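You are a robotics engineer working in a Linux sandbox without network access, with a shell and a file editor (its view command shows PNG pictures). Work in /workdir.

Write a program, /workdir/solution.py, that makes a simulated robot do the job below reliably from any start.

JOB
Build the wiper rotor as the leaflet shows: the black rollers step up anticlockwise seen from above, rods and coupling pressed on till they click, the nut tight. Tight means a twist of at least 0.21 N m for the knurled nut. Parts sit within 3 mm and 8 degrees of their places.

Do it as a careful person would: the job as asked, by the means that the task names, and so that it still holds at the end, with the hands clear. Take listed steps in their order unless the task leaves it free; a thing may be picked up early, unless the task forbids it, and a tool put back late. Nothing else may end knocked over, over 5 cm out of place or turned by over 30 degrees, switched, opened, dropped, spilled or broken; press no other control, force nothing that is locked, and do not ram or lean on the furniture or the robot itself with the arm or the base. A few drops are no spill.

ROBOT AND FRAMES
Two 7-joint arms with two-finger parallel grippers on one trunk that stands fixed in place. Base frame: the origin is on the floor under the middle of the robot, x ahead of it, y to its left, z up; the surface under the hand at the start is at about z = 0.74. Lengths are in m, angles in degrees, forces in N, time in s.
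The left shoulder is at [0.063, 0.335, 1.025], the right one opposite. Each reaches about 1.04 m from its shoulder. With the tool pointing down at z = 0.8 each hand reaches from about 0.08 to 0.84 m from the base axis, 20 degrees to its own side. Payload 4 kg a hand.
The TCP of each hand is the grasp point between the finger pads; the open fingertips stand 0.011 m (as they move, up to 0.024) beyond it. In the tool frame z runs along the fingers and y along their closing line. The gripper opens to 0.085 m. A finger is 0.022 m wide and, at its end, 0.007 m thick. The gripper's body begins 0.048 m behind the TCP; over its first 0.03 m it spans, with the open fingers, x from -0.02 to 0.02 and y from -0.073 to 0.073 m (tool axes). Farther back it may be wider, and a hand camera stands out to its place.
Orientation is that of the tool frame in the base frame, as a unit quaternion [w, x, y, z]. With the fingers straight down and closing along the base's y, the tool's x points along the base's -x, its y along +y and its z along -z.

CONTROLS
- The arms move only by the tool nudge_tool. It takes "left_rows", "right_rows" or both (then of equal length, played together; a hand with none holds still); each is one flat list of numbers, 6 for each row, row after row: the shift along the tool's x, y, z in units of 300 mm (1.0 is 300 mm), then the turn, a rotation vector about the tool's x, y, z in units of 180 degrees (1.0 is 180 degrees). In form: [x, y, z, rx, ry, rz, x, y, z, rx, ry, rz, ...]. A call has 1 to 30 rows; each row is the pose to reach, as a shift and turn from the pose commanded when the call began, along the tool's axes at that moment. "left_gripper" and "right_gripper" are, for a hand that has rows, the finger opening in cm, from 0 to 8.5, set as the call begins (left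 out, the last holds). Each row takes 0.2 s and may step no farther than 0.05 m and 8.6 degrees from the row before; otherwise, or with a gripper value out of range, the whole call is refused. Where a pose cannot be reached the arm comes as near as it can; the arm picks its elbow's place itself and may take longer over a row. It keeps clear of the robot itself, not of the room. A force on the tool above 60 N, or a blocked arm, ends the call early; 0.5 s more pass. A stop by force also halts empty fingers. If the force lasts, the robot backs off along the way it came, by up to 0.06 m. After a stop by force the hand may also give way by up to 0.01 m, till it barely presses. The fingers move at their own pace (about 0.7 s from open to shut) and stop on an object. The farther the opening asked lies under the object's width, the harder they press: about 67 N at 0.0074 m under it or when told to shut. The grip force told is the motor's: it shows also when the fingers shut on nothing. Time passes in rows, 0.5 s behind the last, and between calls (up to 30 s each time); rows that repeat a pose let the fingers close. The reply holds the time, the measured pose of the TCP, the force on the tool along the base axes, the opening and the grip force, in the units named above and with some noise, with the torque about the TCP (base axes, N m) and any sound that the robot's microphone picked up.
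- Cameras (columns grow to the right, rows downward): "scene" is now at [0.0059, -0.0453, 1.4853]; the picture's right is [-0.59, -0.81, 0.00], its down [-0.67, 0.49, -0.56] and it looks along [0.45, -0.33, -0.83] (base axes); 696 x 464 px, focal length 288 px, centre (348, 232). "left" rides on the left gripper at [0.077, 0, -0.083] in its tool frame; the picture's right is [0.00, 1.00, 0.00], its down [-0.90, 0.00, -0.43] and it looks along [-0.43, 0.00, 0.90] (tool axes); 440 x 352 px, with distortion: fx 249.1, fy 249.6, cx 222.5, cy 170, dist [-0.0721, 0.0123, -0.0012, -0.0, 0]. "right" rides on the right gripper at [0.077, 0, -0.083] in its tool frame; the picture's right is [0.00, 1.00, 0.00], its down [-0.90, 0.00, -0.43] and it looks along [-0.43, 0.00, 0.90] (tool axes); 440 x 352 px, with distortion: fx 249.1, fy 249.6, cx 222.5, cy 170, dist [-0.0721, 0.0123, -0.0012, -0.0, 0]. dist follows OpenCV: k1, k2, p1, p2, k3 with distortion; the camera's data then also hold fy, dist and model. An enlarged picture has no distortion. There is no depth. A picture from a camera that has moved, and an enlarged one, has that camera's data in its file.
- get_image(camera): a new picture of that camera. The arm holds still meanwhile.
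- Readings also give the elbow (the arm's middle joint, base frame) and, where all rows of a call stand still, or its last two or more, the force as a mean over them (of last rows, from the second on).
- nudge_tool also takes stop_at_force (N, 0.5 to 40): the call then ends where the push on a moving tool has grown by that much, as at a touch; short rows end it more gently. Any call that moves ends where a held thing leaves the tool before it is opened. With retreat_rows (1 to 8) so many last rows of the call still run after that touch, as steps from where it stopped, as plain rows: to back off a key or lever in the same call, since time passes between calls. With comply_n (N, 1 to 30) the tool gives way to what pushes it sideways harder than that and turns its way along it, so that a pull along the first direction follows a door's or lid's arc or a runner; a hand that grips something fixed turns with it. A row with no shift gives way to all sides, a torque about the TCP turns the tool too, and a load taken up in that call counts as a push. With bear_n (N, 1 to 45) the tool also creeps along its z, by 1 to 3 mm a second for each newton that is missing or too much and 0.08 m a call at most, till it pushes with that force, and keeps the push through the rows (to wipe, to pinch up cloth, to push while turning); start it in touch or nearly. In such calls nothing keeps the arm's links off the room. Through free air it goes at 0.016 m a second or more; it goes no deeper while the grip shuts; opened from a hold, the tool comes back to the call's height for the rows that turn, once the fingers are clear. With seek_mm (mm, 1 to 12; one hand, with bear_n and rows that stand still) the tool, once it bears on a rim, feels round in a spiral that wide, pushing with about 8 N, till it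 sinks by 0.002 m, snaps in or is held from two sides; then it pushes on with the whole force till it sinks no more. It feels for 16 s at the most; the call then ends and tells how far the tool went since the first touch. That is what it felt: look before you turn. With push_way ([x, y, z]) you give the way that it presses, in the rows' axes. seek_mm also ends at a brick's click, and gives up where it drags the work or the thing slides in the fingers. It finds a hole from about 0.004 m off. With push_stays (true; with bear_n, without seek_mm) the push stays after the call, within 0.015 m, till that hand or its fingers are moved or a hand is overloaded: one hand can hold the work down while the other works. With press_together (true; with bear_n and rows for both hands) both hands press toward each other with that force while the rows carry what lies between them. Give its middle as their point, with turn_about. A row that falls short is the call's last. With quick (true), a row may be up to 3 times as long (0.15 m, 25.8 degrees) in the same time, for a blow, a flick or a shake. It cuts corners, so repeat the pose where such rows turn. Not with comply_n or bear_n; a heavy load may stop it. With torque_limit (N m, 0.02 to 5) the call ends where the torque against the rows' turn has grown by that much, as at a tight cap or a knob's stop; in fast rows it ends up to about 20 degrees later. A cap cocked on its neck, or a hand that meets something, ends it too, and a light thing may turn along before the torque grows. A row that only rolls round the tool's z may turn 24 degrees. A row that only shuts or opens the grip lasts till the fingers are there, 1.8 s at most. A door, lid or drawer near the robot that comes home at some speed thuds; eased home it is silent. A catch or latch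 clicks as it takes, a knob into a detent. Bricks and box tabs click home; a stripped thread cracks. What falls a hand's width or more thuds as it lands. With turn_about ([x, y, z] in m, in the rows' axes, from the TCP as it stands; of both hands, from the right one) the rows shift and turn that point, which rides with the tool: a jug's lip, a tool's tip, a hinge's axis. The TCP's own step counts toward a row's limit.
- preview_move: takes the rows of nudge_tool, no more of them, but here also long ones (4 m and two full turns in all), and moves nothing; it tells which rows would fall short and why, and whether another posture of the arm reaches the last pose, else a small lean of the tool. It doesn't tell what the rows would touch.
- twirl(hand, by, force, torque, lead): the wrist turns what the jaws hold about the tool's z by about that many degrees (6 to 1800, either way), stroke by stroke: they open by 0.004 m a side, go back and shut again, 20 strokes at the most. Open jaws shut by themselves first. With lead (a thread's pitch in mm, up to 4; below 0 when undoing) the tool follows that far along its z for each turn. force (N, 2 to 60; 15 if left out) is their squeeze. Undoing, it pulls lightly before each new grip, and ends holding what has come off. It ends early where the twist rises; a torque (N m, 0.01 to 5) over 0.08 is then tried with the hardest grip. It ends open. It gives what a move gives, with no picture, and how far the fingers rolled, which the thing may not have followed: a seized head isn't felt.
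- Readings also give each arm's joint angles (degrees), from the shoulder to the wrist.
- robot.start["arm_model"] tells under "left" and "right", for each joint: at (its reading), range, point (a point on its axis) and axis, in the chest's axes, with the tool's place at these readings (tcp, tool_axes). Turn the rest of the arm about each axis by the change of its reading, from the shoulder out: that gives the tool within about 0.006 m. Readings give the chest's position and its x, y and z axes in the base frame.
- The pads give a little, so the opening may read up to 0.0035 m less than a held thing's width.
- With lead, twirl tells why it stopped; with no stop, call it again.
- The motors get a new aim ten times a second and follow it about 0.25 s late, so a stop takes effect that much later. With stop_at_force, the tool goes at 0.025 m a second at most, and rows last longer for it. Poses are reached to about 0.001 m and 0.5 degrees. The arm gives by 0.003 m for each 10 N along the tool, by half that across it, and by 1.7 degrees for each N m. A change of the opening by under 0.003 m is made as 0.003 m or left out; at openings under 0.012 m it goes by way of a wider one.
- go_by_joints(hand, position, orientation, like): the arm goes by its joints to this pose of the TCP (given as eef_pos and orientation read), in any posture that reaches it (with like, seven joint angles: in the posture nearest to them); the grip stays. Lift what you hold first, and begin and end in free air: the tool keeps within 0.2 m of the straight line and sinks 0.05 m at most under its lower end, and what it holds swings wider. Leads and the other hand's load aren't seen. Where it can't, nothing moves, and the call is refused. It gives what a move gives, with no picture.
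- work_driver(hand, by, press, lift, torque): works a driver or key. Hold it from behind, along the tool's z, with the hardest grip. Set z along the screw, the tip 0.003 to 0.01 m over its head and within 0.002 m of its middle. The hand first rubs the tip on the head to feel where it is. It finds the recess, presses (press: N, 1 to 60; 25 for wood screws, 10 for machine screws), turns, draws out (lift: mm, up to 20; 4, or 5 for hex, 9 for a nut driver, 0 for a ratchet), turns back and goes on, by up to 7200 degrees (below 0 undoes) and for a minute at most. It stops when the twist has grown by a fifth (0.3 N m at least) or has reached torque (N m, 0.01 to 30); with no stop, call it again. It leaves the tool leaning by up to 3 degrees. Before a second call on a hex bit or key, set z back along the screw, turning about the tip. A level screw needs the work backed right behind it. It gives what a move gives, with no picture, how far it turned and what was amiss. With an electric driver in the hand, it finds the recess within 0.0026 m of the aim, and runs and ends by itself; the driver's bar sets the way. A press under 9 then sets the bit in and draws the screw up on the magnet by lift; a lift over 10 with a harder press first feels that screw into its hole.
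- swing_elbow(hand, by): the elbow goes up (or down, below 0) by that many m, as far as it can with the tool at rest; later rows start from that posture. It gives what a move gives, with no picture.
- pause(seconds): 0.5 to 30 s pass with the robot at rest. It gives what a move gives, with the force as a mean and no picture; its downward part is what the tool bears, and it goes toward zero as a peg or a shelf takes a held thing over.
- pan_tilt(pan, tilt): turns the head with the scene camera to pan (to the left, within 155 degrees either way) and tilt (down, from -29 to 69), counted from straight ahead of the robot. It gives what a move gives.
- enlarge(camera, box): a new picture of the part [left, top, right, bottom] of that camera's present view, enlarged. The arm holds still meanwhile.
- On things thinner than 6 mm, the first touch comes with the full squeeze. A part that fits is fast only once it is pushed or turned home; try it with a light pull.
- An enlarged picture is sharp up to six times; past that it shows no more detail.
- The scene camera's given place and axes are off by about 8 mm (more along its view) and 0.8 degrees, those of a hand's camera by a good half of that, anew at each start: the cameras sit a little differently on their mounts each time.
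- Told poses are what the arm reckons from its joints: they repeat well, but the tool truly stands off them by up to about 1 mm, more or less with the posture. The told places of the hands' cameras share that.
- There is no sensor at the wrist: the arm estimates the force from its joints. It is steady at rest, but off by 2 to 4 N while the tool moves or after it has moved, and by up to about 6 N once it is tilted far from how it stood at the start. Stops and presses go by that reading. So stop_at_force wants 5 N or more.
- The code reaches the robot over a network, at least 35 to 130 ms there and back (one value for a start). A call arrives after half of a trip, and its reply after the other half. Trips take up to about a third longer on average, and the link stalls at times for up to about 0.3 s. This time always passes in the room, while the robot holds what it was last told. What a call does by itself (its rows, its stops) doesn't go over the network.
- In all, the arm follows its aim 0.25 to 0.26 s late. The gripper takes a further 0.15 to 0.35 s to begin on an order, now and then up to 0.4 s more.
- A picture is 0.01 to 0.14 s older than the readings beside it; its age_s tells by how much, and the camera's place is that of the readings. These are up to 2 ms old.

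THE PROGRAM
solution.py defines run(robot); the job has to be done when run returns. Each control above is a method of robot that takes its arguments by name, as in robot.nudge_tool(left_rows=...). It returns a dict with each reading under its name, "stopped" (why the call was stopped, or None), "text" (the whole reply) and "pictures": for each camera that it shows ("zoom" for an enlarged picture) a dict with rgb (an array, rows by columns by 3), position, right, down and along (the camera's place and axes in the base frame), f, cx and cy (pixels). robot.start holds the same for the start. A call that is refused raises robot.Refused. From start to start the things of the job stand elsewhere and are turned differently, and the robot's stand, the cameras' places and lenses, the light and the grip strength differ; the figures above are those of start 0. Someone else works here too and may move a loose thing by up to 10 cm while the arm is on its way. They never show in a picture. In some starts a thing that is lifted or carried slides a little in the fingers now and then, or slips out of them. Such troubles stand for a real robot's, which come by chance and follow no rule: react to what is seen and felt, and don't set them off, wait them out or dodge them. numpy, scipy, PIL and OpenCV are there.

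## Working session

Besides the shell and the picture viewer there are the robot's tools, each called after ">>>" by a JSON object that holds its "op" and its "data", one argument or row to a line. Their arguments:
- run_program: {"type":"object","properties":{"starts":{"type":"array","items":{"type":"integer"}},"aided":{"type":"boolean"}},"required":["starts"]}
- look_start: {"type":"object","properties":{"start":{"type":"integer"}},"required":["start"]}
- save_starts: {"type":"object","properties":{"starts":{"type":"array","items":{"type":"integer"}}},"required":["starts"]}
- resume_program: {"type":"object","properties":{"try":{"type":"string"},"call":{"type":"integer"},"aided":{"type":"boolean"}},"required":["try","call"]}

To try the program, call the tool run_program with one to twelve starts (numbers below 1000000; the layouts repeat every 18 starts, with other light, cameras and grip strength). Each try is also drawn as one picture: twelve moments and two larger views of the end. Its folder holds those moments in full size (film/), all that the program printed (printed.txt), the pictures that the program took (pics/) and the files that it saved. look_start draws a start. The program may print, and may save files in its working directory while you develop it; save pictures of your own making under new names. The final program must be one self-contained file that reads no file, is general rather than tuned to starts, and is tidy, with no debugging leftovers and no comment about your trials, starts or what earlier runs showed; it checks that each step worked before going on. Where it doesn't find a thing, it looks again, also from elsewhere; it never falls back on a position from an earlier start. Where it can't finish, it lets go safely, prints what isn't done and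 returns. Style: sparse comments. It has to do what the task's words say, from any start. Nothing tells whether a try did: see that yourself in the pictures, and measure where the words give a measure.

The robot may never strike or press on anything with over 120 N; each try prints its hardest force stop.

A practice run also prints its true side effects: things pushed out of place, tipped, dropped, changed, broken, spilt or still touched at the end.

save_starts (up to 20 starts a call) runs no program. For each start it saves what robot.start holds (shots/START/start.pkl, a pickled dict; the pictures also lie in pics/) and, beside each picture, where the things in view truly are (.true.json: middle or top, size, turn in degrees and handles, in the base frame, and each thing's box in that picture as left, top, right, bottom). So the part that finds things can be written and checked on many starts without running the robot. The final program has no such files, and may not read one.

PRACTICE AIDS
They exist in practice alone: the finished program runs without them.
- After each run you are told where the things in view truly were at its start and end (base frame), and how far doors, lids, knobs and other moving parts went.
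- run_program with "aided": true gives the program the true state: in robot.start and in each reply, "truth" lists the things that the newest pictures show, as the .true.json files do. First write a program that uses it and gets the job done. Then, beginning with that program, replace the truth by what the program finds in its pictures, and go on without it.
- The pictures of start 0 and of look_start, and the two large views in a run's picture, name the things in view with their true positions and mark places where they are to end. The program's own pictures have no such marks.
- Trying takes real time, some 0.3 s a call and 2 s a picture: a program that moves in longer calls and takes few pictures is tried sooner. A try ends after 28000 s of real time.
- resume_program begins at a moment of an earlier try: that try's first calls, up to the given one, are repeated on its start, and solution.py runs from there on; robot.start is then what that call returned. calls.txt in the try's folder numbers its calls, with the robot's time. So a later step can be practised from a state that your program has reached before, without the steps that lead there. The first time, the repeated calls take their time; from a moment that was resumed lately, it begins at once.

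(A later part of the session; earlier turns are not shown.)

>>> {"op": "run_program", "data": {
  "starts": [1,5,13,11,12,16,17,19,23,25,31,20]
}}

```text
start 1: the program ran to its end; ended at 1546 s after 861 calls; force stops 0; side effects: none; picture: runs/021_start1/film.png
truly, at the start (base frame, m): rotor shaft middle [0.733, -0.136, 0.836], turned -170.0 degrees; thrust ring middle [0.374, 0.112, 0.744], turned 93.0 degrees; short roller middle [0.473, -0.126, 0.75], turned -119.0 degrees; long roller middle [0.523, -0.034, 0.758], turned 122.0 degrees; long roller middle [0.524, 0.023, 0.758], turned 89.0 degrees; thrust ring middle [0.555, -0.175, 0.744], turned 100.0 degrees; long roller middle [0.613, -0.064, 0.758], turned 15.0 degrees; short roller middle [0.613, -0.147, 0.75], turned 84.0 degrees; long roller middle [0.465, -0.075, 0.758], turned 61.0 degrees; thrust ring middle [0.355, -0.019, 0.744], turned 115.0 degrees; long roller middle [0.406, -0.13, 0.758], turned -52.0 degrees; long roller middle [0.525, -0.112, 0.758], turned -5.0 degrees; short roller middle [0.655, 0.074, 0.75], turned 24.0 degrees; top spider middle [0.48, -0.328, 0.75], turned -98.0 degrees; distributor dish middle [0.43, -0.474, 0.747], turned 82.0 degrees; guide rod middle [0.775, -0.235, 0.807], turned -90.0 degrees
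truly, at the end (base frame, m): rotor shaft middle [0.735, -0.134, 0.836], turned -177.0 degrees; thrust ring middle [0.773, -0.154, 0.765], turned -38.0 degrees; short roller middle [0.774, -0.155, 0.851], turned 171.0 degrees; long roller middle [0.732, -0.089, 0.807], turned -160.0 degrees; long roller middle [0.774, -0.154, 0.823], turned 49.0 degrees; thrust ring middle [0.733, -0.09, 0.765], turned -101.0 degrees; long roller middle [0.699, -0.158, 0.843], turned -9.0 degrees; short roller middle [0.732, -0.089, 0.779], turned 143.0 degrees; long roller middle [0.733, -0.09, 0.843], turned -76.0 degrees; thrust ring middle [0.698, -0.159, 0.765], turned 122.0 degrees; long roller middle [0.773, -0.154, 0.787], turned 72.0 degrees; long roller middle [0.698, -0.159, 0.787], turned 12.0 degrees; short roller middle [0.699, -0.159, 0.815], turned -14.0 degrees; top spider middle [0.734, -0.123, 0.873], turned -177.0 degrees; distributor dish middle [0.735, -0.134, 0.89], turned -80.0 degrees; guide rod middle [0.732, -0.09, 0.812], turned -131.0 degrees
thrust ring on rod A: the move was cut short
white roller in layer 1 of rod B: the move was cut short
The nut took a twist of about 0.33 N m.
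coupling: the move was cut short
coupling: the coupling did not click
coupling: the coupling did not click
coupling: the coupling did not click
coupling: the coupling did not click
coupling: the coupling did not click
coupling: the coupling did not click
coupling: the coupling did not click
coupling: the coupling did not click
coupling: the coupling did not click
Stopped: coupling keeps failing. Not done: coupling

start 5: the program ran to its end; ended at 1359 s after 830 calls; force stops 0; side effects: none; picture: runs/021_start5/film.png
truly, at the start (base frame, m): rotor shaft middle [0.48, -0.132, 0.836], turned -88.0 degrees; thrust ring middle [0.619, -0.134, 0.744], turned -175.0 degrees; short roller middle [0.456, 0.198, 0.75], turned 2.0 degrees; long roller middle [0.472, 0.114, 0.758], turned -100.0 degrees; long roller middle [0.437, 0.006, 0.758], turned -98.0 degrees; thrust ring middle [0.303, -0.116, 0.744], turned -100.0 degrees; long roller middle [0.325, -0.008, 0.758], turned -154.0 degrees; short roller middle [0.275, 0.04, 0.75], turned -90.0 degrees; long roller middle [0.319, 0.155, 0.758], turned -161.0 degrees; thrust ring middle [0.33, 0.05, 0.744], turned -168.0 degrees; long roller middle [0.355, -0.1, 0.758], turned -139.0 degrees; long roller middle [0.204, 0.08, 0.758], turned -32.0 degrees; short roller middle [0.592, -0.062, 0.75], turned -128.0 degrees; top spider middle [0.436, -0.39, 0.75], turned 111.0 degrees; distributor dish middle [0.496, -0.271, 0.747], turned 37.0 degrees; guide rod middle [0.625, -0.185, 0.807], turned -90.0 degrees
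truly, at the end (base frame, m): rotor shaft middle [0.482, -0.13, 0.836], turned -98.0 degrees; thrust ring middle [0.51, -0.095, 0.765], turned -160.0 degrees; short roller middle [0.499, -0.17, 0.851], turned 19.0 degrees; long roller middle [0.499, -0.17, 0.823], turned -63.0 degrees; long roller middle [0.498, -0.17, 0.787], turned 19.0 degrees; thrust ring middle [0.438, -0.124, 0.765], turned 85.0 degrees; long roller middle [0.509, -0.096, 0.807], turned -177.0 degrees; short roller middle [0.44, -0.124, 0.815], turned -132.0 degrees; long roller middle [0.51, -0.095, 0.843], turned 155.0 degrees; thrust ring middle [0.499, -0.171, 0.765], turned -138.0 degrees; long roller middle [0.438, -0.124, 0.787], turned -155.0 degrees; long roller middle [0.439, -0.124, 0.843], turned -155.0 degrees; short roller middle [0.509, -0.094, 0.779], turned -141.0 degrees; top spider middle [0.489, -0.121, 0.873], turned 141.0 degrees; distributor dish middle [0.482, -0.13, 0.89], turned 14.0 degrees; guide rod middle [0.509, -0.095, 0.812], turned -47.0 degrees
thrust ring on rod B: the move was cut short
white roller in layer 1 of rod C: the move was cut short
knurled nut: the move was cut short
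The nut took a twist of about 0.30 N m.
coupling: the coupling did not click
coupling: the coupling did not click
coupling: the coupling did not click
coupling: the coupling did not click
coupling: the coupling did not click
coupling: the coupling did not click
coupling: the coupling did not click
coupling: the coupling did not click
coupling: the coupling did not click
The rotor is built.

start 13: the program ran to its end; ended at 873 s after 438 calls; force stops 0; side effects: none; picture: runs/021_start13/film.png
truly, at the start (base frame, m): rotor shaft middle [0.517, -0.153, 0.836], turned -105.0 degrees; thrust ring middle [0.632, -0.177, 0.744], turned -83.0 degrees; short roller middle [0.384, -0.105, 0.75], turned 91.0 degrees; long roller middle [0.743, 0.039, 0.758], turned 31.0 degrees; long roller middle [0.514, -0.03, 0.758], turned -37.0 degrees; thrust ring middle [0.553, -0.312, 0.744], turned 16.0 degrees; long roller middle [0.621, -0.032, 0.758], turned -32.0 degrees; short roller middle [0.529, 0.03, 0.75], turned 164.0 degrees; long roller middle [0.391, -0.024, 0.758], turned 177.0 degrees; thrust ring middle [0.348, -0.241, 0.744], turned -36.0 degrees; long roller middle [0.629, -0.086, 0.758], turned 164.0 degrees; long roller middle [0.392, -0.156, 0.758], turned 111.0 degrees; short roller middle [0.679, -0.142, 0.75], turned -51.0 degrees; top spider middle [0.438, -0.307, 0.75], turned -97.0 degrees; distributor dish middle [0.403, -0.484, 0.747], turned -76.0 degrees; guide rod middle [0.725, -0.285, 0.807], turned -90.0 degrees
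truly, at the end (base frame, m): rotor shaft middle [0.517, -0.152, 0.836], turned -105.0 degrees; thrust ring middle [0.549, -0.121, 0.765], turned -82.0 degrees; short roller middle [0.384, -0.105, 0.75], turned 91.0 degrees; long roller middle [0.743, 0.039, 0.758], turned 31.0 degrees; long roller middle [0.514, -0.03, 0.758], turned -37.0 degrees; thrust ring middle [0.475, -0.142, 0.765], turned 15.0 degrees; long roller middle [0.621, -0.032, 0.758], turned -32.0 degrees; short roller middle [0.529, 0.03, 0.75], turned 164.0 degrees; long roller middle [0.391, -0.024, 0.758], turned 177.0 degrees; thrust ring middle [0.624, -0.233, 0.744], turned -133.0 degrees; long roller middle [0.629, -0.086, 0.758], turned 164.0 degrees; long roller middle [0.392, -0.156, 0.758], turned 111.0 degrees; short roller middle [0.679, -0.142, 0.75], turned -51.0 degrees; top spider middle [0.439, -0.306, 0.75], turned -98.0 degrees; distributor dish middle [0.403, -0.484, 0.747], turned -76.0 degrees; guide rod middle [0.548, -0.121, 0.812], turned -45.0 degrees
thrust ring on rod C: the move was cut short
thrust ring on rod C: no thrust ring is to be had
thrust ring on rod C: no thrust ring is to be had
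thrust ring on rod C: no thrust ring is to be had
thrust ring on rod C: no thrust ring is to be had
thrust ring on rod C: the move was cut short
thrust ring on rod C: the move was cut short
thrust ring on rod C: the move was cut short
thrust ring on rod C: the move was cut short
thrust ring on rod C: the move was cut short
Stopped: thrust ring on rod C keeps failing. Not done: thrust ring on rod C, black roller in layer 1 of rod A, white roller in layer 1 of rod B, white roller in layer 1 of rod C, white roller in layer 2 of rod A, black roller in layer 2 of rod B, white roller in layer 2 of rod C, white roller in layer 3 of rod A, white roller in layer 3 of rod B, black roller in layer 3 of rod C, top spider, distributor dish, knurled nut, coupling

start 11: the program ran to its end; ended at 998 s after 604 calls; force stops 0; side effects: none; picture: runs/021_start11/film.png
truly, at the start (base frame, m): rotor shaft middle [0.516, -0.183, 0.836], turned 161.0 degrees; thrust ring middle [0.513, 0.057, 0.744], turned 112.0 degrees; short roller middle [0.212, -0.048, 0.75], turned -122.0 degrees; long roller middle [0.393, -0.075, 0.758], turned 96.0 degrees; long roller middle [0.382, 0.006, 0.758], turned 68.0 degrees; thrust ring middle [0.594, -0.05, 0.744], turned 62.0 degrees; long roller middle [0.321, -0.148, 0.758], turned 86.0 degrees; short roller middle [0.284, 0.044, 0.75], turned -42.0 degrees; long roller middle [0.522, -0.014, 0.758], turned -59.0 degrees; thrust ring middle [0.269, -0.224, 0.744], turned 114.0 degrees; long roller middle [0.443, 0.036, 0.758], turned -45.0 degrees; long roller middle [0.332, -0.036, 0.758], turned -97.0 degrees; short roller middle [0.392, -0.149, 0.75], turned -160.0 degrees; top spider middle [0.407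, -0.433, 0.75], turned 159.0 degrees; distributor dish middle [0.272, -0.411, 0.747], turned 11.0 degrees; guide rod middle [0.625, -0.185, 0.807], turned -90.0 degrees
truly, at the end (base frame, m): rotor shaft middle [0.517, -0.183, 0.836], turned 152.0 degrees; thrust ring middle [0.474, -0.184, 0.765], turned 95.0 degrees; short roller middle [0.541, -0.221, 0.851], turned 125.0 degrees; long roller middle [0.539, -0.145, 0.807], turned -21.0 degrees; long roller middle [0.539, -0.144, 0.843], turned 50.0 degrees; thrust ring middle [0.538, -0.144, 0.765], turned -40.0 degrees; long roller middle [0.541, -0.221, 0.787], turned 8.0 degrees; short roller middle [0.474, -0.185, 0.815], turned -90.0 degrees; long roller middle [0.474, -0.185, 0.787], turned -71.0 degrees; long roller middle [0.541, -0.22, 0.823], turned 12.0 degrees; long roller middle [0.474, -0.185, 0.843], turned -136.0 degrees; short roller middle [0.538, -0.144, 0.779], turned -112.0 degrees; top spider middle [0.523, -0.192, 0.873], turned 31.0 degrees; distributor dish middle [0.518, -0.183, 0.89], turned 12.0 degrees; guide rod middle [0.538, -0.144, 0.812], turned -43.0 degrees; guide rod middle [0.474, -0.184, 0.812], turned -63.0 degrees
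white roller in layer 1 of rod B: the white roller is not where it was
The nut took a twist of about 0.33 N m.
The rotor is built.

start 12: the program ran to its end; ended at 977 s after 606 calls; force stops 0; side effects: none; picture: runs/021_start12/film.png
truly, at the start (base frame, m): rotor shaft middle [0.55, -0.142, 0.836], turned 89.0 degrees; thrust ring middle [0.364, 0.008, 0.744], turned 159.0 degrees; short roller middle [0.52, -0.289, 0.75], turned -38.0 degrees; long roller middle [0.377, -0.222, 0.758], turned 162.0 degrees; long roller middle [0.361, -0.057, 0.758], turned 152.0 degrees; thrust ring middle [0.664, -0.114, 0.744], turned -46.0 degrees; long roller middle [0.434, -0.213, 0.758], turned 72.0 degrees; short roller middle [0.317, -0.115, 0.75], turned 154.0 degrees; long roller middle [0.563, 0.019, 0.758], turned 146.0 degrees; thrust ring middle [0.565, -0.355, 0.744], turned -105.0 degrees; long roller middle [0.284, -0.164, 0.758], turned -163.0 degrees; long roller middle [0.467, -0.31, 0.758], turned 49.0 degrees; short roller middle [0.294, -0.262, 0.75], turned -41.0 degrees; top spider middle [0.387, -0.514, 0.75], turned 10.0 degrees; distributor dish middle [0.625, -0.466, 0.747], turned 100.0 degrees; guide rod middle [0.675, -0.285, 0.807], turned -90.0 degrees
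truly, at the end (base frame, m): rotor shaft middle [0.553, -0.14, 0.836], turned 84.0 degrees; thrust ring middle [0.528, -0.176, 0.765], turned 124.0 degrees; short roller middle [0.597, -0.144, 0.779], turned -79.0 degrees; long roller middle [0.528, -0.176, 0.823], turned 169.0 degrees; long roller middle [0.598, -0.144, 0.843], turned 136.0 degrees; thrust ring middle [0.597, -0.145, 0.765], turned -75.0 degrees; long roller middle [0.534, -0.101, 0.787], turned 38.0 degrees; short roller middle [0.536, -0.101, 0.815], turned 66.0 degrees; long roller middle [0.528, -0.175, 0.787], turned 136.0 degrees; thrust ring middle [0.535, -0.1, 0.765], turned -147.0 degrees; long roller middle [0.536, -0.1, 0.843], turned -78.0 degrees; long roller middle [0.597, -0.146, 0.807], turned 66.0 degrees; short roller middle [0.529, -0.177, 0.851], turned -142.0 degrees; top spider middle [0.564, -0.142, 0.873], turned 84.0 degrees; distributor dish middle [0.553, -0.14, 0.89], turned 104.0 degrees; guide rod middle [0.597, -0.145, 0.812], turned -95.0 degrees
The nut took a twist of about 0.26 N m.
The rotor is built.

start 16: the program ran to its end; ended at 919 s after 582 calls; force stops 0; side effects: none; picture: runs/021_start16/film.png
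truly, at the start (base frame, m): rotor shaft middle [0.594, -0.1, 0.836], turned 83.0 degrees; thrust ring middle [0.446, 0.067, 0.744], turned 78.0 degrees; short roller middle [0.469, -0.12, 0.75], turned -53.0 degrees; long roller middle [0.398, -0.127, 0.758], turned 155.0 degrees; long roller middle [0.62, -0.232, 0.758], turned -175.0 degrees; thrust ring middle [0.695, -0.16, 0.744], turned 151.0 degrees; long roller middle [0.59, 0.018, 0.758], turned -67.0 degrees; short roller middle [0.457, -0.054, 0.75], turned -39.0 degrees; long roller middle [0.469, -0.211, 0.758], turned -173.0 degrees; thrust ring middle [0.724, 0.051, 0.744], turned 175.0 degrees; long roller middle [0.646, 0.051, 0.758], turned -9.0 degrees; long roller middle [0.745, -0.037, 0.758], turned 13.0 degrees; short roller middle [0.475, -0.307, 0.75], turned -29.0 degrees; top spider middle [0.746, -0.401, 0.75], turned -107.0 degrees; distributor dish middle [0.537, -0.276, 0.747], turned 87.0 degrees; guide rod middle [0.775, -0.185, 0.807], turned -90.0 degrees
truly, at the end (base frame, m): rotor shaft middle [0.596, -0.1, 0.836], turned 69.0 degrees; thrust ring middle [0.637, -0.115, 0.765], turned -2.0 degrees; short roller middle [0.588, -0.057, 0.779], turned -144.0 degrees; long roller middle [0.562, -0.127, 0.843], turned 164.0 degrees; long roller middle [0.637, -0.115, 0.787], turned 138.0 degrees; thrust ring middle [0.589, -0.056, 0.765], turned 80.0 degrees; long roller middle [0.563, -0.128, 0.787], turned -59.0 degrees; short roller middle [0.562, -0.127, 0.815], turned -19.0 degrees; long roller middle [0.588, -0.056, 0.843], turned -124.0 degrees; thrust ring middle [0.562, -0.128, 0.765], turned -176.0 degrees; long roller middle [0.589, -0.056, 0.807], turned -77.0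 degrees; long roller middle [0.637, -0.116, 0.823], turned 107.0 degrees; short roller middle [0.638, -0.115, 0.851], turned -55.0 degrees; top spider middle [0.588, -0.107, 0.873], turned -51.0 degrees; distributor dish middle [0.596, -0.099, 0.89], turned 90.0 degrees; guide rod middle [0.589, -0.056, 0.812], turned -135.0 degrees
The nut took a twist of about 0.46 N m.
The rotor is built.

start 17: the program ran to its end; ended at 1008 s after 637 calls; force stops 1, the hardest at 60 N; side effects: none; picture: runs/021_start17/film.png
truly, at the start (base frame, m): rotor shaft middle [0.532, -0.142, 0.836], turned -88.0 degrees; thrust ring middle [0.386, -0.091, 0.744], turned -63.0 degrees; short roller middle [0.369, 0.008, 0.75], turned -77.0 degrees; long roller middle [0.431, 0.001, 0.758], turned 32.0 degrees; long roller middle [0.371, 0.069, 0.758], turned -96.0 degrees; thrust ring middle [0.612, -0.01, 0.744], turned -98.0 degrees; long roller middle [0.43, 0.111, 0.758], turned -50.0 degrees; short roller middle [0.671, -0.266, 0.75], turned 131.0 degrees; long roller middle [0.569, -0.026, 0.758], turned -92.0 degrees; thrust ring middle [0.525, -0.046, 0.744], turned 167.0 degrees; long roller middle [0.42, -0.146, 0.758], turned 144.0 degrees; long roller middle [0.581, 0.036, 0.758], turned -145.0 degrees; short roller middle [0.49, -0.309, 0.75], turned -75.0 degrees; top spider middle [0.363, -0.254, 0.75], turned -147.0 degrees; distributor dish middle [0.379, -0.396, 0.747], turned -3.0 degrees; guide rod middle [0.725, -0.235, 0.807], turned -90.0 degrees
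truly, at the end (base frame, m): rotor shaft middle [0.534, -0.142, 0.836], turned -94.0 degrees; thrust ring middle [0.49, -0.139, 0.765], turned -95.0 degrees; short roller middle [0.554, -0.183, 0.851], turned 163.0 degrees; long roller middle [0.559, -0.107, 0.807], turned 4.0 degrees; long roller middle [0.559, -0.105, 0.843], turned -119.0 degrees; thrust ring middle [0.554, -0.182, 0.765], turned 13.0 degrees; long roller middle [0.491, -0.139, 0.843], turned -85.0 degrees; short roller middle [0.491, -0.139, 0.815], turned 138.0 degrees; long roller middle [0.554, -0.183, 0.787], turned -49.0 degrees; thrust ring middle [0.559, -0.105, 0.765], turned 139.0 degrees; long roller middle [0.49, -0.139, 0.787], turned 120.0 degrees; long roller middle [0.554, -0.181, 0.823], turned -84.0 degrees; short roller middle [0.559, -0.105, 0.779], turned 13.0 degrees; top spider middle [0.524, -0.141, 0.873], turned -94.0 degrees; distributor dish middle [0.535, -0.142, 0.89], turned 2.0 degrees; guide rod middle [0.559, -0.106, 0.812], turned -49.0 degrees
guide rod C: the guide rod has left the fingers
The nut took a twist of about 0.28 N m.
The rotor is built.

start 19: the program ran to its end; ended at 1138 s after 703 calls; force stops 0; side effects: none; picture: runs/021_start19/film.png
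truly, at the start (base frame, m): rotor shaft middle [0.733, -0.137, 0.836], turned -170.0 degrees; thrust ring middle [0.374, 0.112, 0.744], turned 93.0 degrees; short roller middle [0.473, -0.126, 0.75], turned -119.0 degrees; long roller middle [0.523, -0.034, 0.758], turned 122.0 degrees; long roller middle [0.524, 0.023, 0.758], turned 89.0 degrees; thrust ring middle [0.555, -0.175, 0.744], turned 100.0 degrees; long roller middle [0.613, -0.064, 0.758], turned 15.0 degrees; short roller middle [0.613, -0.148, 0.75], turned 84.0 degrees; long roller middle [0.465, -0.075, 0.758], turned 61.0 degrees; thrust ring middle [0.355, -0.019, 0.744], turned 115.0 degrees; long roller middle [0.406, -0.13, 0.758], turned -52.0 degrees; long roller middle [0.524, -0.112, 0.758], turned -5.0 degrees; short roller middle [0.655, 0.073, 0.75], turned 24.0 degrees; top spider middle [0.48, -0.328, 0.75], turned -98.0 degrees; distributor dish middle [0.43, -0.475, 0.747], turned 82.0 degrees; guide rod middle [0.775, -0.235, 0.807], turned -90.0 degrees
truly, at the end (base frame, m): rotor shaft middle [0.737, -0.134, 0.836], turned 179.0 degrees; thrust ring middle [0.774, -0.157, 0.765], turned -39.0 degrees; short roller middle [0.775, -0.158, 0.851], turned 168.0 degrees; long roller middle [0.775, -0.157, 0.823], turned 12.0 degrees; long roller middle [0.738, -0.089, 0.843], turned 26.0 degrees; thrust ring middle [0.737, -0.09, 0.765], turned -165.0 degrees; long roller middle [0.698, -0.156, 0.787], turned 34.0 degrees; short roller middle [0.737, -0.09, 0.779], turned 128.0 degrees; long roller middle [0.699, -0.155, 0.843], turned 41.0 degrees; thrust ring middle [0.698, -0.155, 0.765], turned 122.0 degrees; long roller middle [0.774, -0.158, 0.787], turned 94.0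 degrees; long roller middle [0.738, -0.089, 0.807], turned 89.0 degrees; short roller middle [0.699, -0.155, 0.815], turned 27.0 degrees; top spider middle [0.738, -0.123, 0.873], turned 178.0 degrees; distributor dish middle [0.737, -0.134, 0.89], turned -85.0 degrees; guide rod middle [0.738, -0.09, 0.812], turned -141.0 degrees
The nut took a twist of about 0.49 N m.
coupling: the coupling did not click
coupling: the coupling did not click
coupling: the coupling did not click
coupling: the coupling did not click
coupling: the coupling did not click
coupling: the coupling did not click
coupling: the coupling did not click
coupling: the coupling did not click
coupling: the coupling did not click
coupling: the coupling did not click
Stopped: coupling keeps failing. Not done: coupling

start 23: the program ran to its end; ended at 1065 s after 686 calls; force stops 0; side effects: none; picture: runs/021_start23/film.png
truly, at the start (base frame, m): rotor shaft middle [0.48, -0.132, 0.836], turned -88.0 degrees; thrust ring middle [0.619, -0.134, 0.744], turned -175.0 degrees; short roller middle [0.456, 0.198, 0.75], turned 2.0 degrees; long roller middle [0.472, 0.114, 0.758], turned -100.0 degrees; long roller middle [0.437, 0.006, 0.758], turned -98.0 degrees; thrust ring middle [0.303, -0.116, 0.744], turned -100.0 degrees; long roller middle [0.325, -0.008, 0.758], turned -154.0 degrees; short roller middle [0.275, 0.04, 0.75], turned -90.0 degrees; long roller middle [0.319, 0.155, 0.758], turned -161.0 degrees; thrust ring middle [0.33, 0.05, 0.744], turned -168.0 degrees; long roller middle [0.355, -0.1, 0.758], turned -139.0 degrees; long roller middle [0.204, 0.08, 0.758], turned -32.0 degrees; short roller middle [0.592, -0.062, 0.75], turned -128.0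 degrees; top spider middle [0.436, -0.39, 0.75], turned 111.0 degrees; distributor dish middle [0.496, -0.271, 0.747], turned 37.0 degrees; guide rod middle [0.625, -0.185, 0.807], turned -90.0 degrees
truly, at the end (base frame, m): rotor shaft middle [0.481, -0.13, 0.836], turned -95.0 degrees; thrust ring middle [0.506, -0.094, 0.765], turned 152.0 degrees; short roller middle [0.5, -0.169, 0.851], turned 32.0 degrees; long roller middle [0.5, -0.17, 0.823], turned -55.0 degrees; long roller middle [0.5, -0.171, 0.787], turned -45.0 degrees; long roller middle [0.506, -0.094, 0.807], turned -175.0 degrees; short roller middle [0.437, -0.127, 0.815], turned -131.0 degrees; long roller middle [0.507, -0.094, 0.843], turned 163.0 degrees; long roller middle [0.436, -0.126, 0.787], turned -168.0 degrees; long roller middle [0.437, -0.127, 0.843], turned -152.0 degrees; short roller middle [0.506, -0.094, 0.779], turned -138.0 degrees; top spider middle [0.487, -0.121, 0.873], turned 144.0 degrees; distributor dish middle [0.481, -0.13, 0.89], turned 26.0 degrees; guide rod middle [0.506, -0.094, 0.812], turned -46.0 degrees; guide rod middle [0.437, -0.126, 0.812], turned 40.0 degrees; guide rod middle [0.499, -0.17, 0.812], turned -136.0 degrees
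The nut took a twist of about 0.26 N m.
coupling: the coupling did not click
coupling: the coupling did not click
coupling: the coupling did not click
coupling: the coupling did not click
coupling: the coupling did not click
coupling: the coupling did not click
coupling: the coupling did not click
coupling: the coupling did not click
The rotor is built.

start 25: the program ran to its end; ended at 1644 s after 823 calls; force stops 0; side effects: none; picture: runs/021_start25/film.png
truly, at the start (base frame, m): rotor shaft middle [0.54, -0.05, 0.836], turned 90.0 degrees; thrust ring middle [0.625, -0.156, 0.744], turned -26.0 degrees; short roller middle [0.301, -0.154, 0.75], turned -31.0 degrees; long roller middle [0.406, 0.049, 0.758], turned -37.0 degrees; long roller middle [0.587, -0.261, 0.758], turned -140.0 degrees; thrust ring middle [0.361, 0.108, 0.744], turned -9.0 degrees; long roller middle [0.552, 0.047, 0.758], turned -13.0 degrees; short roller middle [0.251, 0.06, 0.75], turned 70.0 degrees; long roller middle [0.428, -0.078, 0.758], turned -122.0 degrees; thrust ring middle [0.654, -0.02, 0.744], turned -109.0 degrees; long roller middle [0.626, 0.07, 0.758], turned 32.0 degrees; long roller middle [0.501, 0.05, 0.758], turned 45.0 degrees; short roller middle [0.543, -0.365, 0.75], turned 158.0 degrees; top spider middle [0.292, -0.022, 0.75], turned 0.0 degrees; distributor dish middle [0.491, -0.166, 0.747], turned -67.0 degrees; guide rod middle [0.675, -0.185, 0.807], turned -90.0 degrees
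truly, at the end (base frame, m): rotor shaft middle [0.54, -0.049, 0.836], turned 89.0 degrees; thrust ring middle [0.625, -0.156, 0.744], turned -26.0 degrees; short roller middle [0.301, -0.154, 0.75], turned -31.0 degrees; long roller middle [0.406, 0.049, 0.758], turned -37.0 degrees; long roller middle [0.587, -0.261, 0.758], turned -140.0 degrees; thrust ring middle [0.361, 0.108, 0.744], turned -9.0 degrees; long roller middle [0.552, 0.047, 0.758], turned -13.0 degrees; short roller middle [0.251, 0.06, 0.75], turned 70.0 degrees; long roller middle [0.428, -0.078, 0.758], turned -122.0 degrees; thrust ring middle [0.696, -0.016, 0.744], turned -99.0 degrees; long roller middle [0.626, 0.07, 0.758], turned 32.0 degrees; long roller middle [0.501, 0.05, 0.758], turned 45.0 degrees; short roller middle [0.543, -0.365, 0.75], turned 158.0 degrees; top spider middle [0.292, -0.022, 0.75], turned 0.0 degrees; distributor dish middle [0.491, -0.166, 0.747], turned -67.0 degrees; guide rod middle [0.681, -0.02, 0.745], turned -174.0 degrees
guide rod A: the move was cut short
guide rod A: the guide rod has left the fingers
guide rod C: no guide rod is to be had
guide rod C: no guide rod is to be had
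guide rod C: no guide rod is to be had
guide rod C: no guide rod is to be had
guide rod C: no guide rod is to be had
guide rod C: no guide rod is to be had
guide rod C: no guide rod is to be had
guide rod C: no guide rod is to be had
guide rod C: no guide rod is to be had
guide rod C: no guide rod is to be had
Stopped: guide rod C keeps failing. Not done: guide rod C, thrust ring on rod A, thrust ring on rod B, thrust ring on rod C, black roller in layer 1 of rod A, white roller in layer 1 of rod B, white roller in layer 1 of rod C, white roller in layer 2 of rod A, black roller in layer 2 of rod B, white roller in layer 2 of rod C, white roller in layer 3 of rod A, white roller in layer 3 of rod B, black roller in layer 3 of rod C, top spider, distributor dish, knurled nut, coupling

start 31: the program ran to its end; ended at 1054 s after 709 calls; force stops 1, the hardest at 60 N; side effects: none; picture: runs/021_start31/film.png
truly, at the start (base frame, m): rotor shaft middle [0.517, -0.153, 0.836], turned -105.0 degrees; thrust ring middle [0.632, -0.177, 0.744], turned -83.0 degrees; short roller middle [0.384, -0.105, 0.75], turned 91.0 degrees; long roller middle [0.743, 0.038, 0.758], turned 31.0 degrees; long roller middle [0.514, -0.031, 0.758], turned -37.0 degrees; thrust ring middle [0.552, -0.312, 0.744], turned 16.0 degrees; long roller middle [0.621, -0.032, 0.758], turned -32.0 degrees; short roller middle [0.529, 0.029, 0.75], turned 164.0 degrees; long roller middle [0.391, -0.024, 0.758], turned 177.0 degrees; thrust ring middle [0.348, -0.241, 0.744], turned -36.0 degrees; long roller middle [0.629, -0.086, 0.758], turned 164.0 degrees; long roller middle [0.392, -0.156, 0.758], turned 111.0 degrees; short roller middle [0.678, -0.143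, 0.75], turned -51.0 degrees; top spider middle [0.437, -0.307, 0.75], turned -97.0 degrees; distributor dish middle [0.403, -0.484, 0.747], turned -76.0 degrees; guide rod middle [0.725, -0.285, 0.807], turned -90.0 degrees
truly, at the end (base frame, m): rotor shaft middle [0.518, -0.151, 0.836], turned -105.0 degrees; thrust ring middle [0.549, -0.121, 0.765], turned -99.0 degrees; short roller middle [0.549, -0.12, 0.779], turned 101.0 degrees; long roller middle [0.476, -0.139, 0.843], turned 7.0 degrees; long roller middle [0.476, -0.139, 0.787], turned -66.0 degrees; thrust ring middle [0.475, -0.14, 0.765], turned 19.0 degrees; long roller middle [0.529, -0.193, 0.823], turned 23.0 degrees; short roller middle [0.53, -0.193, 0.851], turned -155.0 degrees; long roller middle [0.55, -0.12, 0.843], turned 152.0 degrees; thrust ring middle [0.529, -0.194, 0.765], turned 31.0 degrees; long roller middle [0.529, -0.194, 0.787], turned -135.0 degrees; long roller middle [0.549, -0.121, 0.807], turned 52.0 degrees; short roller middle [0.476, -0.14, 0.815], turned -69.0 degrees; top spider middle [0.507, -0.148, 0.873], turned -106.0 degrees; distributor dish middle [0.518, -0.152, 0.89], turned -7.0 degrees; guide rod middle [0.549, -0.12, 0.812], turned -46.0 degrees
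white roller in layer 1 of rod C: the white roller is not where it was
The nut took a twist of about 0.26 N m.
coupling: the coupling did not click
coupling: the coupling did not click
coupling: the coupling did not click
coupling: the coupling did not click
coupling: the coupling did not click
coupling: the coupling did not click
coupling: the coupling did not click
coupling: the coupling did not click
coupling: the coupling did not click
coupling: the coupling did not click
Stopped: coupling keeps failing. Not done: coupling

start 20: the program ran to its end; ended at 1279 s after 764 calls; force stops 0; side effects: none; picture: runs/021_start20/film.png
truly, at the start (base frame, m): rotor shaft middle [0.565, -0.095, 0.836], turned 12.0 degrees; thrust ring middle [0.391, -0.033, 0.744], turned 34.0 degrees; short roller middle [0.495, 0.098, 0.75], turned -29.0 degrees; long roller middle [0.547, 0.068, 0.758], turned 123.0 degrees; long roller middle [0.299, -0.385, 0.758], turned -51.0 degrees; thrust ring middle [0.641, 0.018, 0.744], turned 24.0 degrees; long roller middle [0.277, 0.014, 0.758], turned -105.0 degrees; short roller middle [0.375, 0.084, 0.75], turned -72.0 degrees; long roller middle [0.279, -0.054, 0.758], turned -1.0 degrees; thrust ring middle [0.311, 0.077, 0.744], turned -13.0 degrees; long roller middle [0.348, 0.159, 0.758], turned 2.0 degrees; long roller middle [0.296, -0.208, 0.758], turned 21.0 degrees; short roller middle [0.378, -0.372, 0.75], turned 13.0 degrees; top spider middle [0.401, -0.13, 0.75], turned 118.0 degrees; distributor dish middle [0.558, -0.223, 0.747], turned 10.0 degrees; guide rod middle [0.675, -0.185, 0.807], turned -90.0 degrees
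truly, at the end (base frame, m): rotor shaft middle [0.571, -0.093, 0.836], turned 0.0 degrees; thrust ring middle [0.532, -0.071, 0.765], turned -42.0 degrees; short roller middle [0.608, -0.071, 0.779], turned -88.0 degrees; long roller middle [0.533, -0.07, 0.843], turned -114.0 degrees; long roller middle [0.609, -0.071, 0.843], turned 19.0 degrees; thrust ring middle [0.608, -0.071, 0.765], turned -88.0 degrees; long roller middle [0.609, -0.071, 0.807], turned -166.0 degrees; short roller middle [0.533, -0.072, 0.815], turned -127.0 degrees; long roller middle [0.533, -0.071, 0.787], turned -62.0 degrees; long roller middle [0.571, -0.137, 0.823], turned 20.0 degrees; long roller middle [0.571, -0.138, 0.787], turned -107.0 degrees; short roller middle [0.571, -0.137, 0.851], turned 86.0 degrees; top spider middle [0.58, -0.088, 0.873], turned 120.0 degrees; distributor dish middle [0.571, -0.093, 0.89], turned -21.0 degrees; guide rod middle [0.609, -0.071, 0.812], turned -70.0 degrees; guide rod middle [0.532, -0.071, 0.812], turned 15.0 degrees
white roller in layer 1 of rod B: the move was cut short
The nut took a twist of about 0.64 N m.
coupling: the coupling did not go home
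coupling: the coupling did not go home
coupling: the coupling did not go home
coupling: the coupling did not go home
coupling: the coupling did not go home
coupling: the coupling did not click
coupling: the coupling did not click
coupling: the coupling did not click
coupling: the coupling did not click
coupling: the coupling did not click
Stopped: coupling keeps failing. Not done: coupling
```

```bash
cd /workdir
for s in 19 23; do echo "--- $s"; grep -A46 "^== coupling" runs/021_start$s/log.txt | tail -34 | cut -c1-150; done
```

```text
--- 19
jump<travel<carry t=955.9 [ 731.7 -134.9  985.5] F [0.4 0.1 0. ] w 33.7 g 64  [16 50  0 42  0 77  2]
  [129] fit measure_rotor [ 735.3 -132.4  741.5] y 87.7 d [-0.2 -0.  -0.3] [-0.   0.  -0.1] sup 0.72
  [130] fit see_held [ 735.7 -132.6  955. ] y -162.3 d [ 0.4 -0.7 -1.5] [ 0.3  0.2 -0. ] sup 0.97 0.98
play<line_up<_l t=957.5 [ 731.1 -134.6  968.3] F [ 1.  -0.2 -1.1] w 33.7 g 65 
  lined [110.   0.] foot [-0.1  0.3 17.9] grip [-1.9 -0.7 31.2]
  gap 17.9
play<go<insert t=958.9 [ 730.4 -135.   958.2] F [-1.9 -1.7 -2.6] w 33.7 g 65 3 (right hand): the force on the tool changed by as much as 
  gap 7.7
  gap 7.7
  gap 7.7
play<grip<let_go t=960.2 [ 731.1 -134.4  960.6] F [ 0.8 -0.9 -0.7] w 44.4 g 0 
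play<go<lift t=961.4 [ 731.  -133.6  984.8] F [ 0.7 -0.4 -0.7] w 44.4 g 0 
play<grip<press_top t=963.1 [ 731.3 -134.4  985.2] F [ 0.5 -0.7 -0.7] w 0.0 g 51 
play<go<press_top t=964.0 [ 741.1 -130.8  987.7] F [ 0.6 -1.  -0.6] w 0.0 g 51 
play<go<press_top t=965.6 [ 741.8 -130.4  976.1] F [0.7 0.1 0.1] w 0.0 g 51 3 (right hand): the force on the tool changed by as much as 
play<bear<press_home t=967.0 [ 742.8 -129.7  975.3] F [ 2.9  0.1 12.5] w 0.0 g 55 
play<bear<press_home t=968.3 [ 743.6 -129.5  973.4] F [ 0.3 -0.4 19.1] w 0.0 g 55 
play<bear<press_home t=969.6 [ 743.5 -129.5  973.4] F [-1.8 -1.1 27.3] w 0.0 g 55 
play<bear<press_home t=971.0 [ 743.4 -129.6  973.3] F [-5.  -2.1 35.5] w 0.0 g 54 
play<bear<press_home t=972.8 [ 744.1 -129.9  973.3] F [-0.6 -1.   0.9] w 0.0 g 52 4 (right hand): the arm was blocked; the commanded pose is n
play<bear<press_top t=974.6 [ 744.1 -129.9  973.3] F [-0.5 -0.7  0.8] w 0.0 g 55 
play<go<lift t=975.7 [ 743.9 -129.6 1002.5] F [ 0.8  0.1 -1.2] w 0.0 g 52 
play<grip<press_top t=977.4 [ 744.2 -129.5 1003.1] F [ 0.4  0.  -1.4] w 54.1 g 0 
PRINT coupling: the coupling did not click
play<go<lift t=978.6 [ 744.6 -130.2 1027.2] F [ 0.2 -0.8  0.3] w 54.1 g 0 
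play<grip<press_top t=980.1 [ 744.2 -130.  1027.7] F [ 0.9 -0.8 -0.3] w 0.0 g 48 
play<go<press_top t=981.4 [ 740.1 -131.   988.2] F [ 0.4 -0.6 -0.5] w 0.0 g 48 
play<go<press_top t=983.1 [ 740.  -130.9  974.3] F [0.5 0.6 0.5] w 0.0 g 48 3 (right hand): the force on the tool changed by as much as 
play<bear<press_home t=984.4 [ 740.2 -130.8  974.1] F [-2.8 -1.2 13.1] w 0.0 g 55 
play<bear<press_home t=985.8 [ 740.3 -130.9  974.1] F [-4.2 -2.4 19.7] w 0.0 g 55 
play<bear<press_home t=987.1 [ 740.4 -130.9  974. ] F [-8.5 -2.6 27.9] w 0.0 g 54 
play<bear<press_home t=988.5 [ 740.3 -131.   973.9] F [-7.7 -4.4 33.3] w 0.0 g 55 
play<bear<press_home t=990.3 [ 741.3 -131.3  973.8] F [0.4 1.1 0.8] w 0.0 g 48 4 (right hand): the arm was blocked; the commanded pose is n
play<bear<press_top t=992.0 [ 741.3 -131.4  973.8] F [1.1 1.6 1.1] w 0.0 g 48 
--- 23
jump<travel<carry t=898.6 [ 484.4 -128.9  985.4] F [-0.4  2.  -2. ] w 33.5 g 52  [25 33  0 73  0 85 -2]
  [135] fit measure_rotor [ 480.1 -131.2  740.6] y 54.5 d [-0.3  0.1 -0.1] [-0.   0.   0.7] sup 0.68
  [136] fit see_held [ 477.3 -131.1  955.7] y -156.5 d [ 1.8 -0.5  0.2] [-0.1  0.9  0. ] sup 0.92 0.92
play<line_up<_l t=900.3 [ 487.3 -128.6  965.9] F [-0.1  2.3 -2.1] w 33.5 g 52 
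  lined [150.   0.] foot [ 0.1 -0.2 17.8] grip [-0.8 -0.5 30.4]
  gap 17.8
play<go<insert t=901.7 [ 485.9 -128.6  956.9] F [-0.5  2.5 -3.5] w 33.5 g 52 3 (right hand): the force on the tool changed by as much as 
  gap 8.9
  gap 8.9
  gap 8.9
play<grip<let_go t=903.0 [ 487.  -128.6  957.8] F [ 0.8  2.7 -2.3] w 44.5 g 0 
play<go<lift t=904.2 [ 486.7 -128.8  982.3] F [ 1.4  2.8 -2.7] w 44.5 g 0 
play<grip<press_top t=905.9 [ 486.7 -128.9  982.4] F [ 1.   3.  -2.6] w 0.0 g 43 
play<go<press_top t=907.0 [ 475.8 -132.6  986.3] F [ 0.4  2.4 -1.2] w 0.0 g 43 
play<go<press_top t=908.6 [ 475.6 -133.1  975.1] F [ 1.7  1.7 -1.1] w 0.0 g 43 3 (right hand): the force on the tool changed by as much as 
play<bear<press_home t=910.0 [ 477.1 -132.4  972.7] F [ 0.7  2.5 12.6] w 0.0 g 43 
play<bear<press_home t=911.4 [ 476.9 -132.4  972.3] F [-2.1  0.5 21.2] w 0.0 g 42 
play<bear<press_home t=912.8 [ 476.8 -132.4  972.2] F [-3.5 -0.4 28.4] w 0.0 g 43 
play<bear<press_home t=914.2 [ 476.8 -132.4  972.2] F [-5.4 -1.3 35.8] w 0.0 g 43 
play<bear<press_home t=915.6 [ 476.6 -132.5  972.2] F [-6.5 -2.5 44.9] w 0.0 g 43 
play<bear<press_top t=917.4 [ 476.1 -132.8  972.3] F [0.3 0.4 1.7] w 0.0 g 43 
play<go<lift t=918.5 [ 475.8 -133.  1000. ] F [ 1.5  2.  -1.8] w 0.0 g 42 
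play<grip<press_top t=920.4 [ 475.7 -133.1 1000. ] F [ 1.2  2.  -1.8] w 54.9 g 0 
PRINT coupling: the coupling did not click
play<go<lift t=921.5 [ 475.5 -133.  1025.2] F [ 0.7  1.6 -1.9] w 54.9 g 0 
play<grip<press_top t=923.1 [ 475.5 -133.  1024.9] F [ 0.7  1.6 -2. ] w 0.0 g 39 
play<go<press_top t=924.3 [ 475.7 -133.8  986.5] F [-0.5  2.5 -0.9] w 0.0 g 40 
play<go<press_top t=926.0 [ 475.1 -133.2  972.4] F [ 1.1  2.  -0.7] w 0.0 g 43 3 (right hand): the force on the tool changed by as much as 
play<bear<press_home t=927.4 [ 475.  -133.2  972.2] F [-1.9  0.3 15.1] w 0.0 g 43 
play<bear<press_home t=928.8 [ 475.1 -133.1  972.1] F [-2.9 -0.3 20.7] w 0.0 g 43 
play<bear<press_home t=930.2 [ 475.3 -133.   971.9] F [-4.7 -1.3 28.1] w 0.0 g 42 
play<bear<press_home t=931.5 [ 475.5 -132.8  971.8] F [-4.9 -2.5 37.1] w 0.0 g 43 
play<bear<press_home t=932.9 [ 475.6 -132.7  971.6] F [-6.7 -3.5 45.9] w 0.0 g 43 
play<bear<press_top t=934.7 [ 475.3 -133.   971.9] F [-0.1  2.7  1.7] w 0.0 g 43 
```

```bash
cd /workdir; for d in runs/020_start{4,7,9} runs/021_start{1,5,11,12,16,17,19,20,23,31}; do echo "$d: $(sed -n '/^== coupling/,$p' $d/log.txt | grep -E 'play<bear<press_home' | sed -E 's/.*\[ *([-0-9.]+) +([-0-9.]+) +([-0-9.]+) *\] F \[ *([-0-9.]+) +([-0-9.]+) +([-0-9.]+) *\].*g [0-9]+(.*)/\3:\6\7/' | head -5 | tr '\n' ' ')"; done
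```

```text
runs/020_start4: 969.8:11.9  968.5:21.1  963.8:22.8  heard: snap 
runs/020_start7: 971.2:12.2  970.6:21.2  969.7:27.6  969.1:36.4  964.6:43.6  heard: snap 
runs/020_start9: 977.:14.4  977.:21.5  967.7:21.8  963.:32.8  heard: snap 
runs/021_start1: 974.1:12.7  972.1:19.3  972.:26.7  971.9:35.3  971.9:1.7 4 (right hand): the arm was blocked; the commanded pose is n 
runs/021_start5: 971.9:13.1  971.7:20.8  971.4:27.1  970.8:35.  970.6:45.8  
runs/021_start11: 969.6:13.7  968.9:21.1  966.:23.7  963.5:35.5  heard: snap 
runs/021_start12: 970.4:12.7  966.3:16.5  heard: snap 
runs/021_start16: 969.9:13.3  969.:20.  964.3:26.6  heard: snap 
runs/021_start17: 970.6:10.1  970.:20.3  968.9:27.9  968.6:35.1  964.6:1.6 3 (right hand): the force on the tool passed its limit at 60 heard: snap 
runs/021_start19: 975.3:12.5  973.4:19.1  973.4:27.3  973.3:35.5  973.3:0.9 4 (right hand): the arm was blocked; the commanded pose is n 
runs/021_start20: 973.6:9.1  970.6:19.5  970.2:28.  970.4:35.5  970.3:45.2  
runs/021_start23: 972.7:12.6  972.3:21.2  972.2:28.4  972.2:35.8  972.2:44.9  
runs/021_start31: 979.1:15.  979.1:22.6  978.8:29.1  978.8:35.7  977.3:43.4  
```

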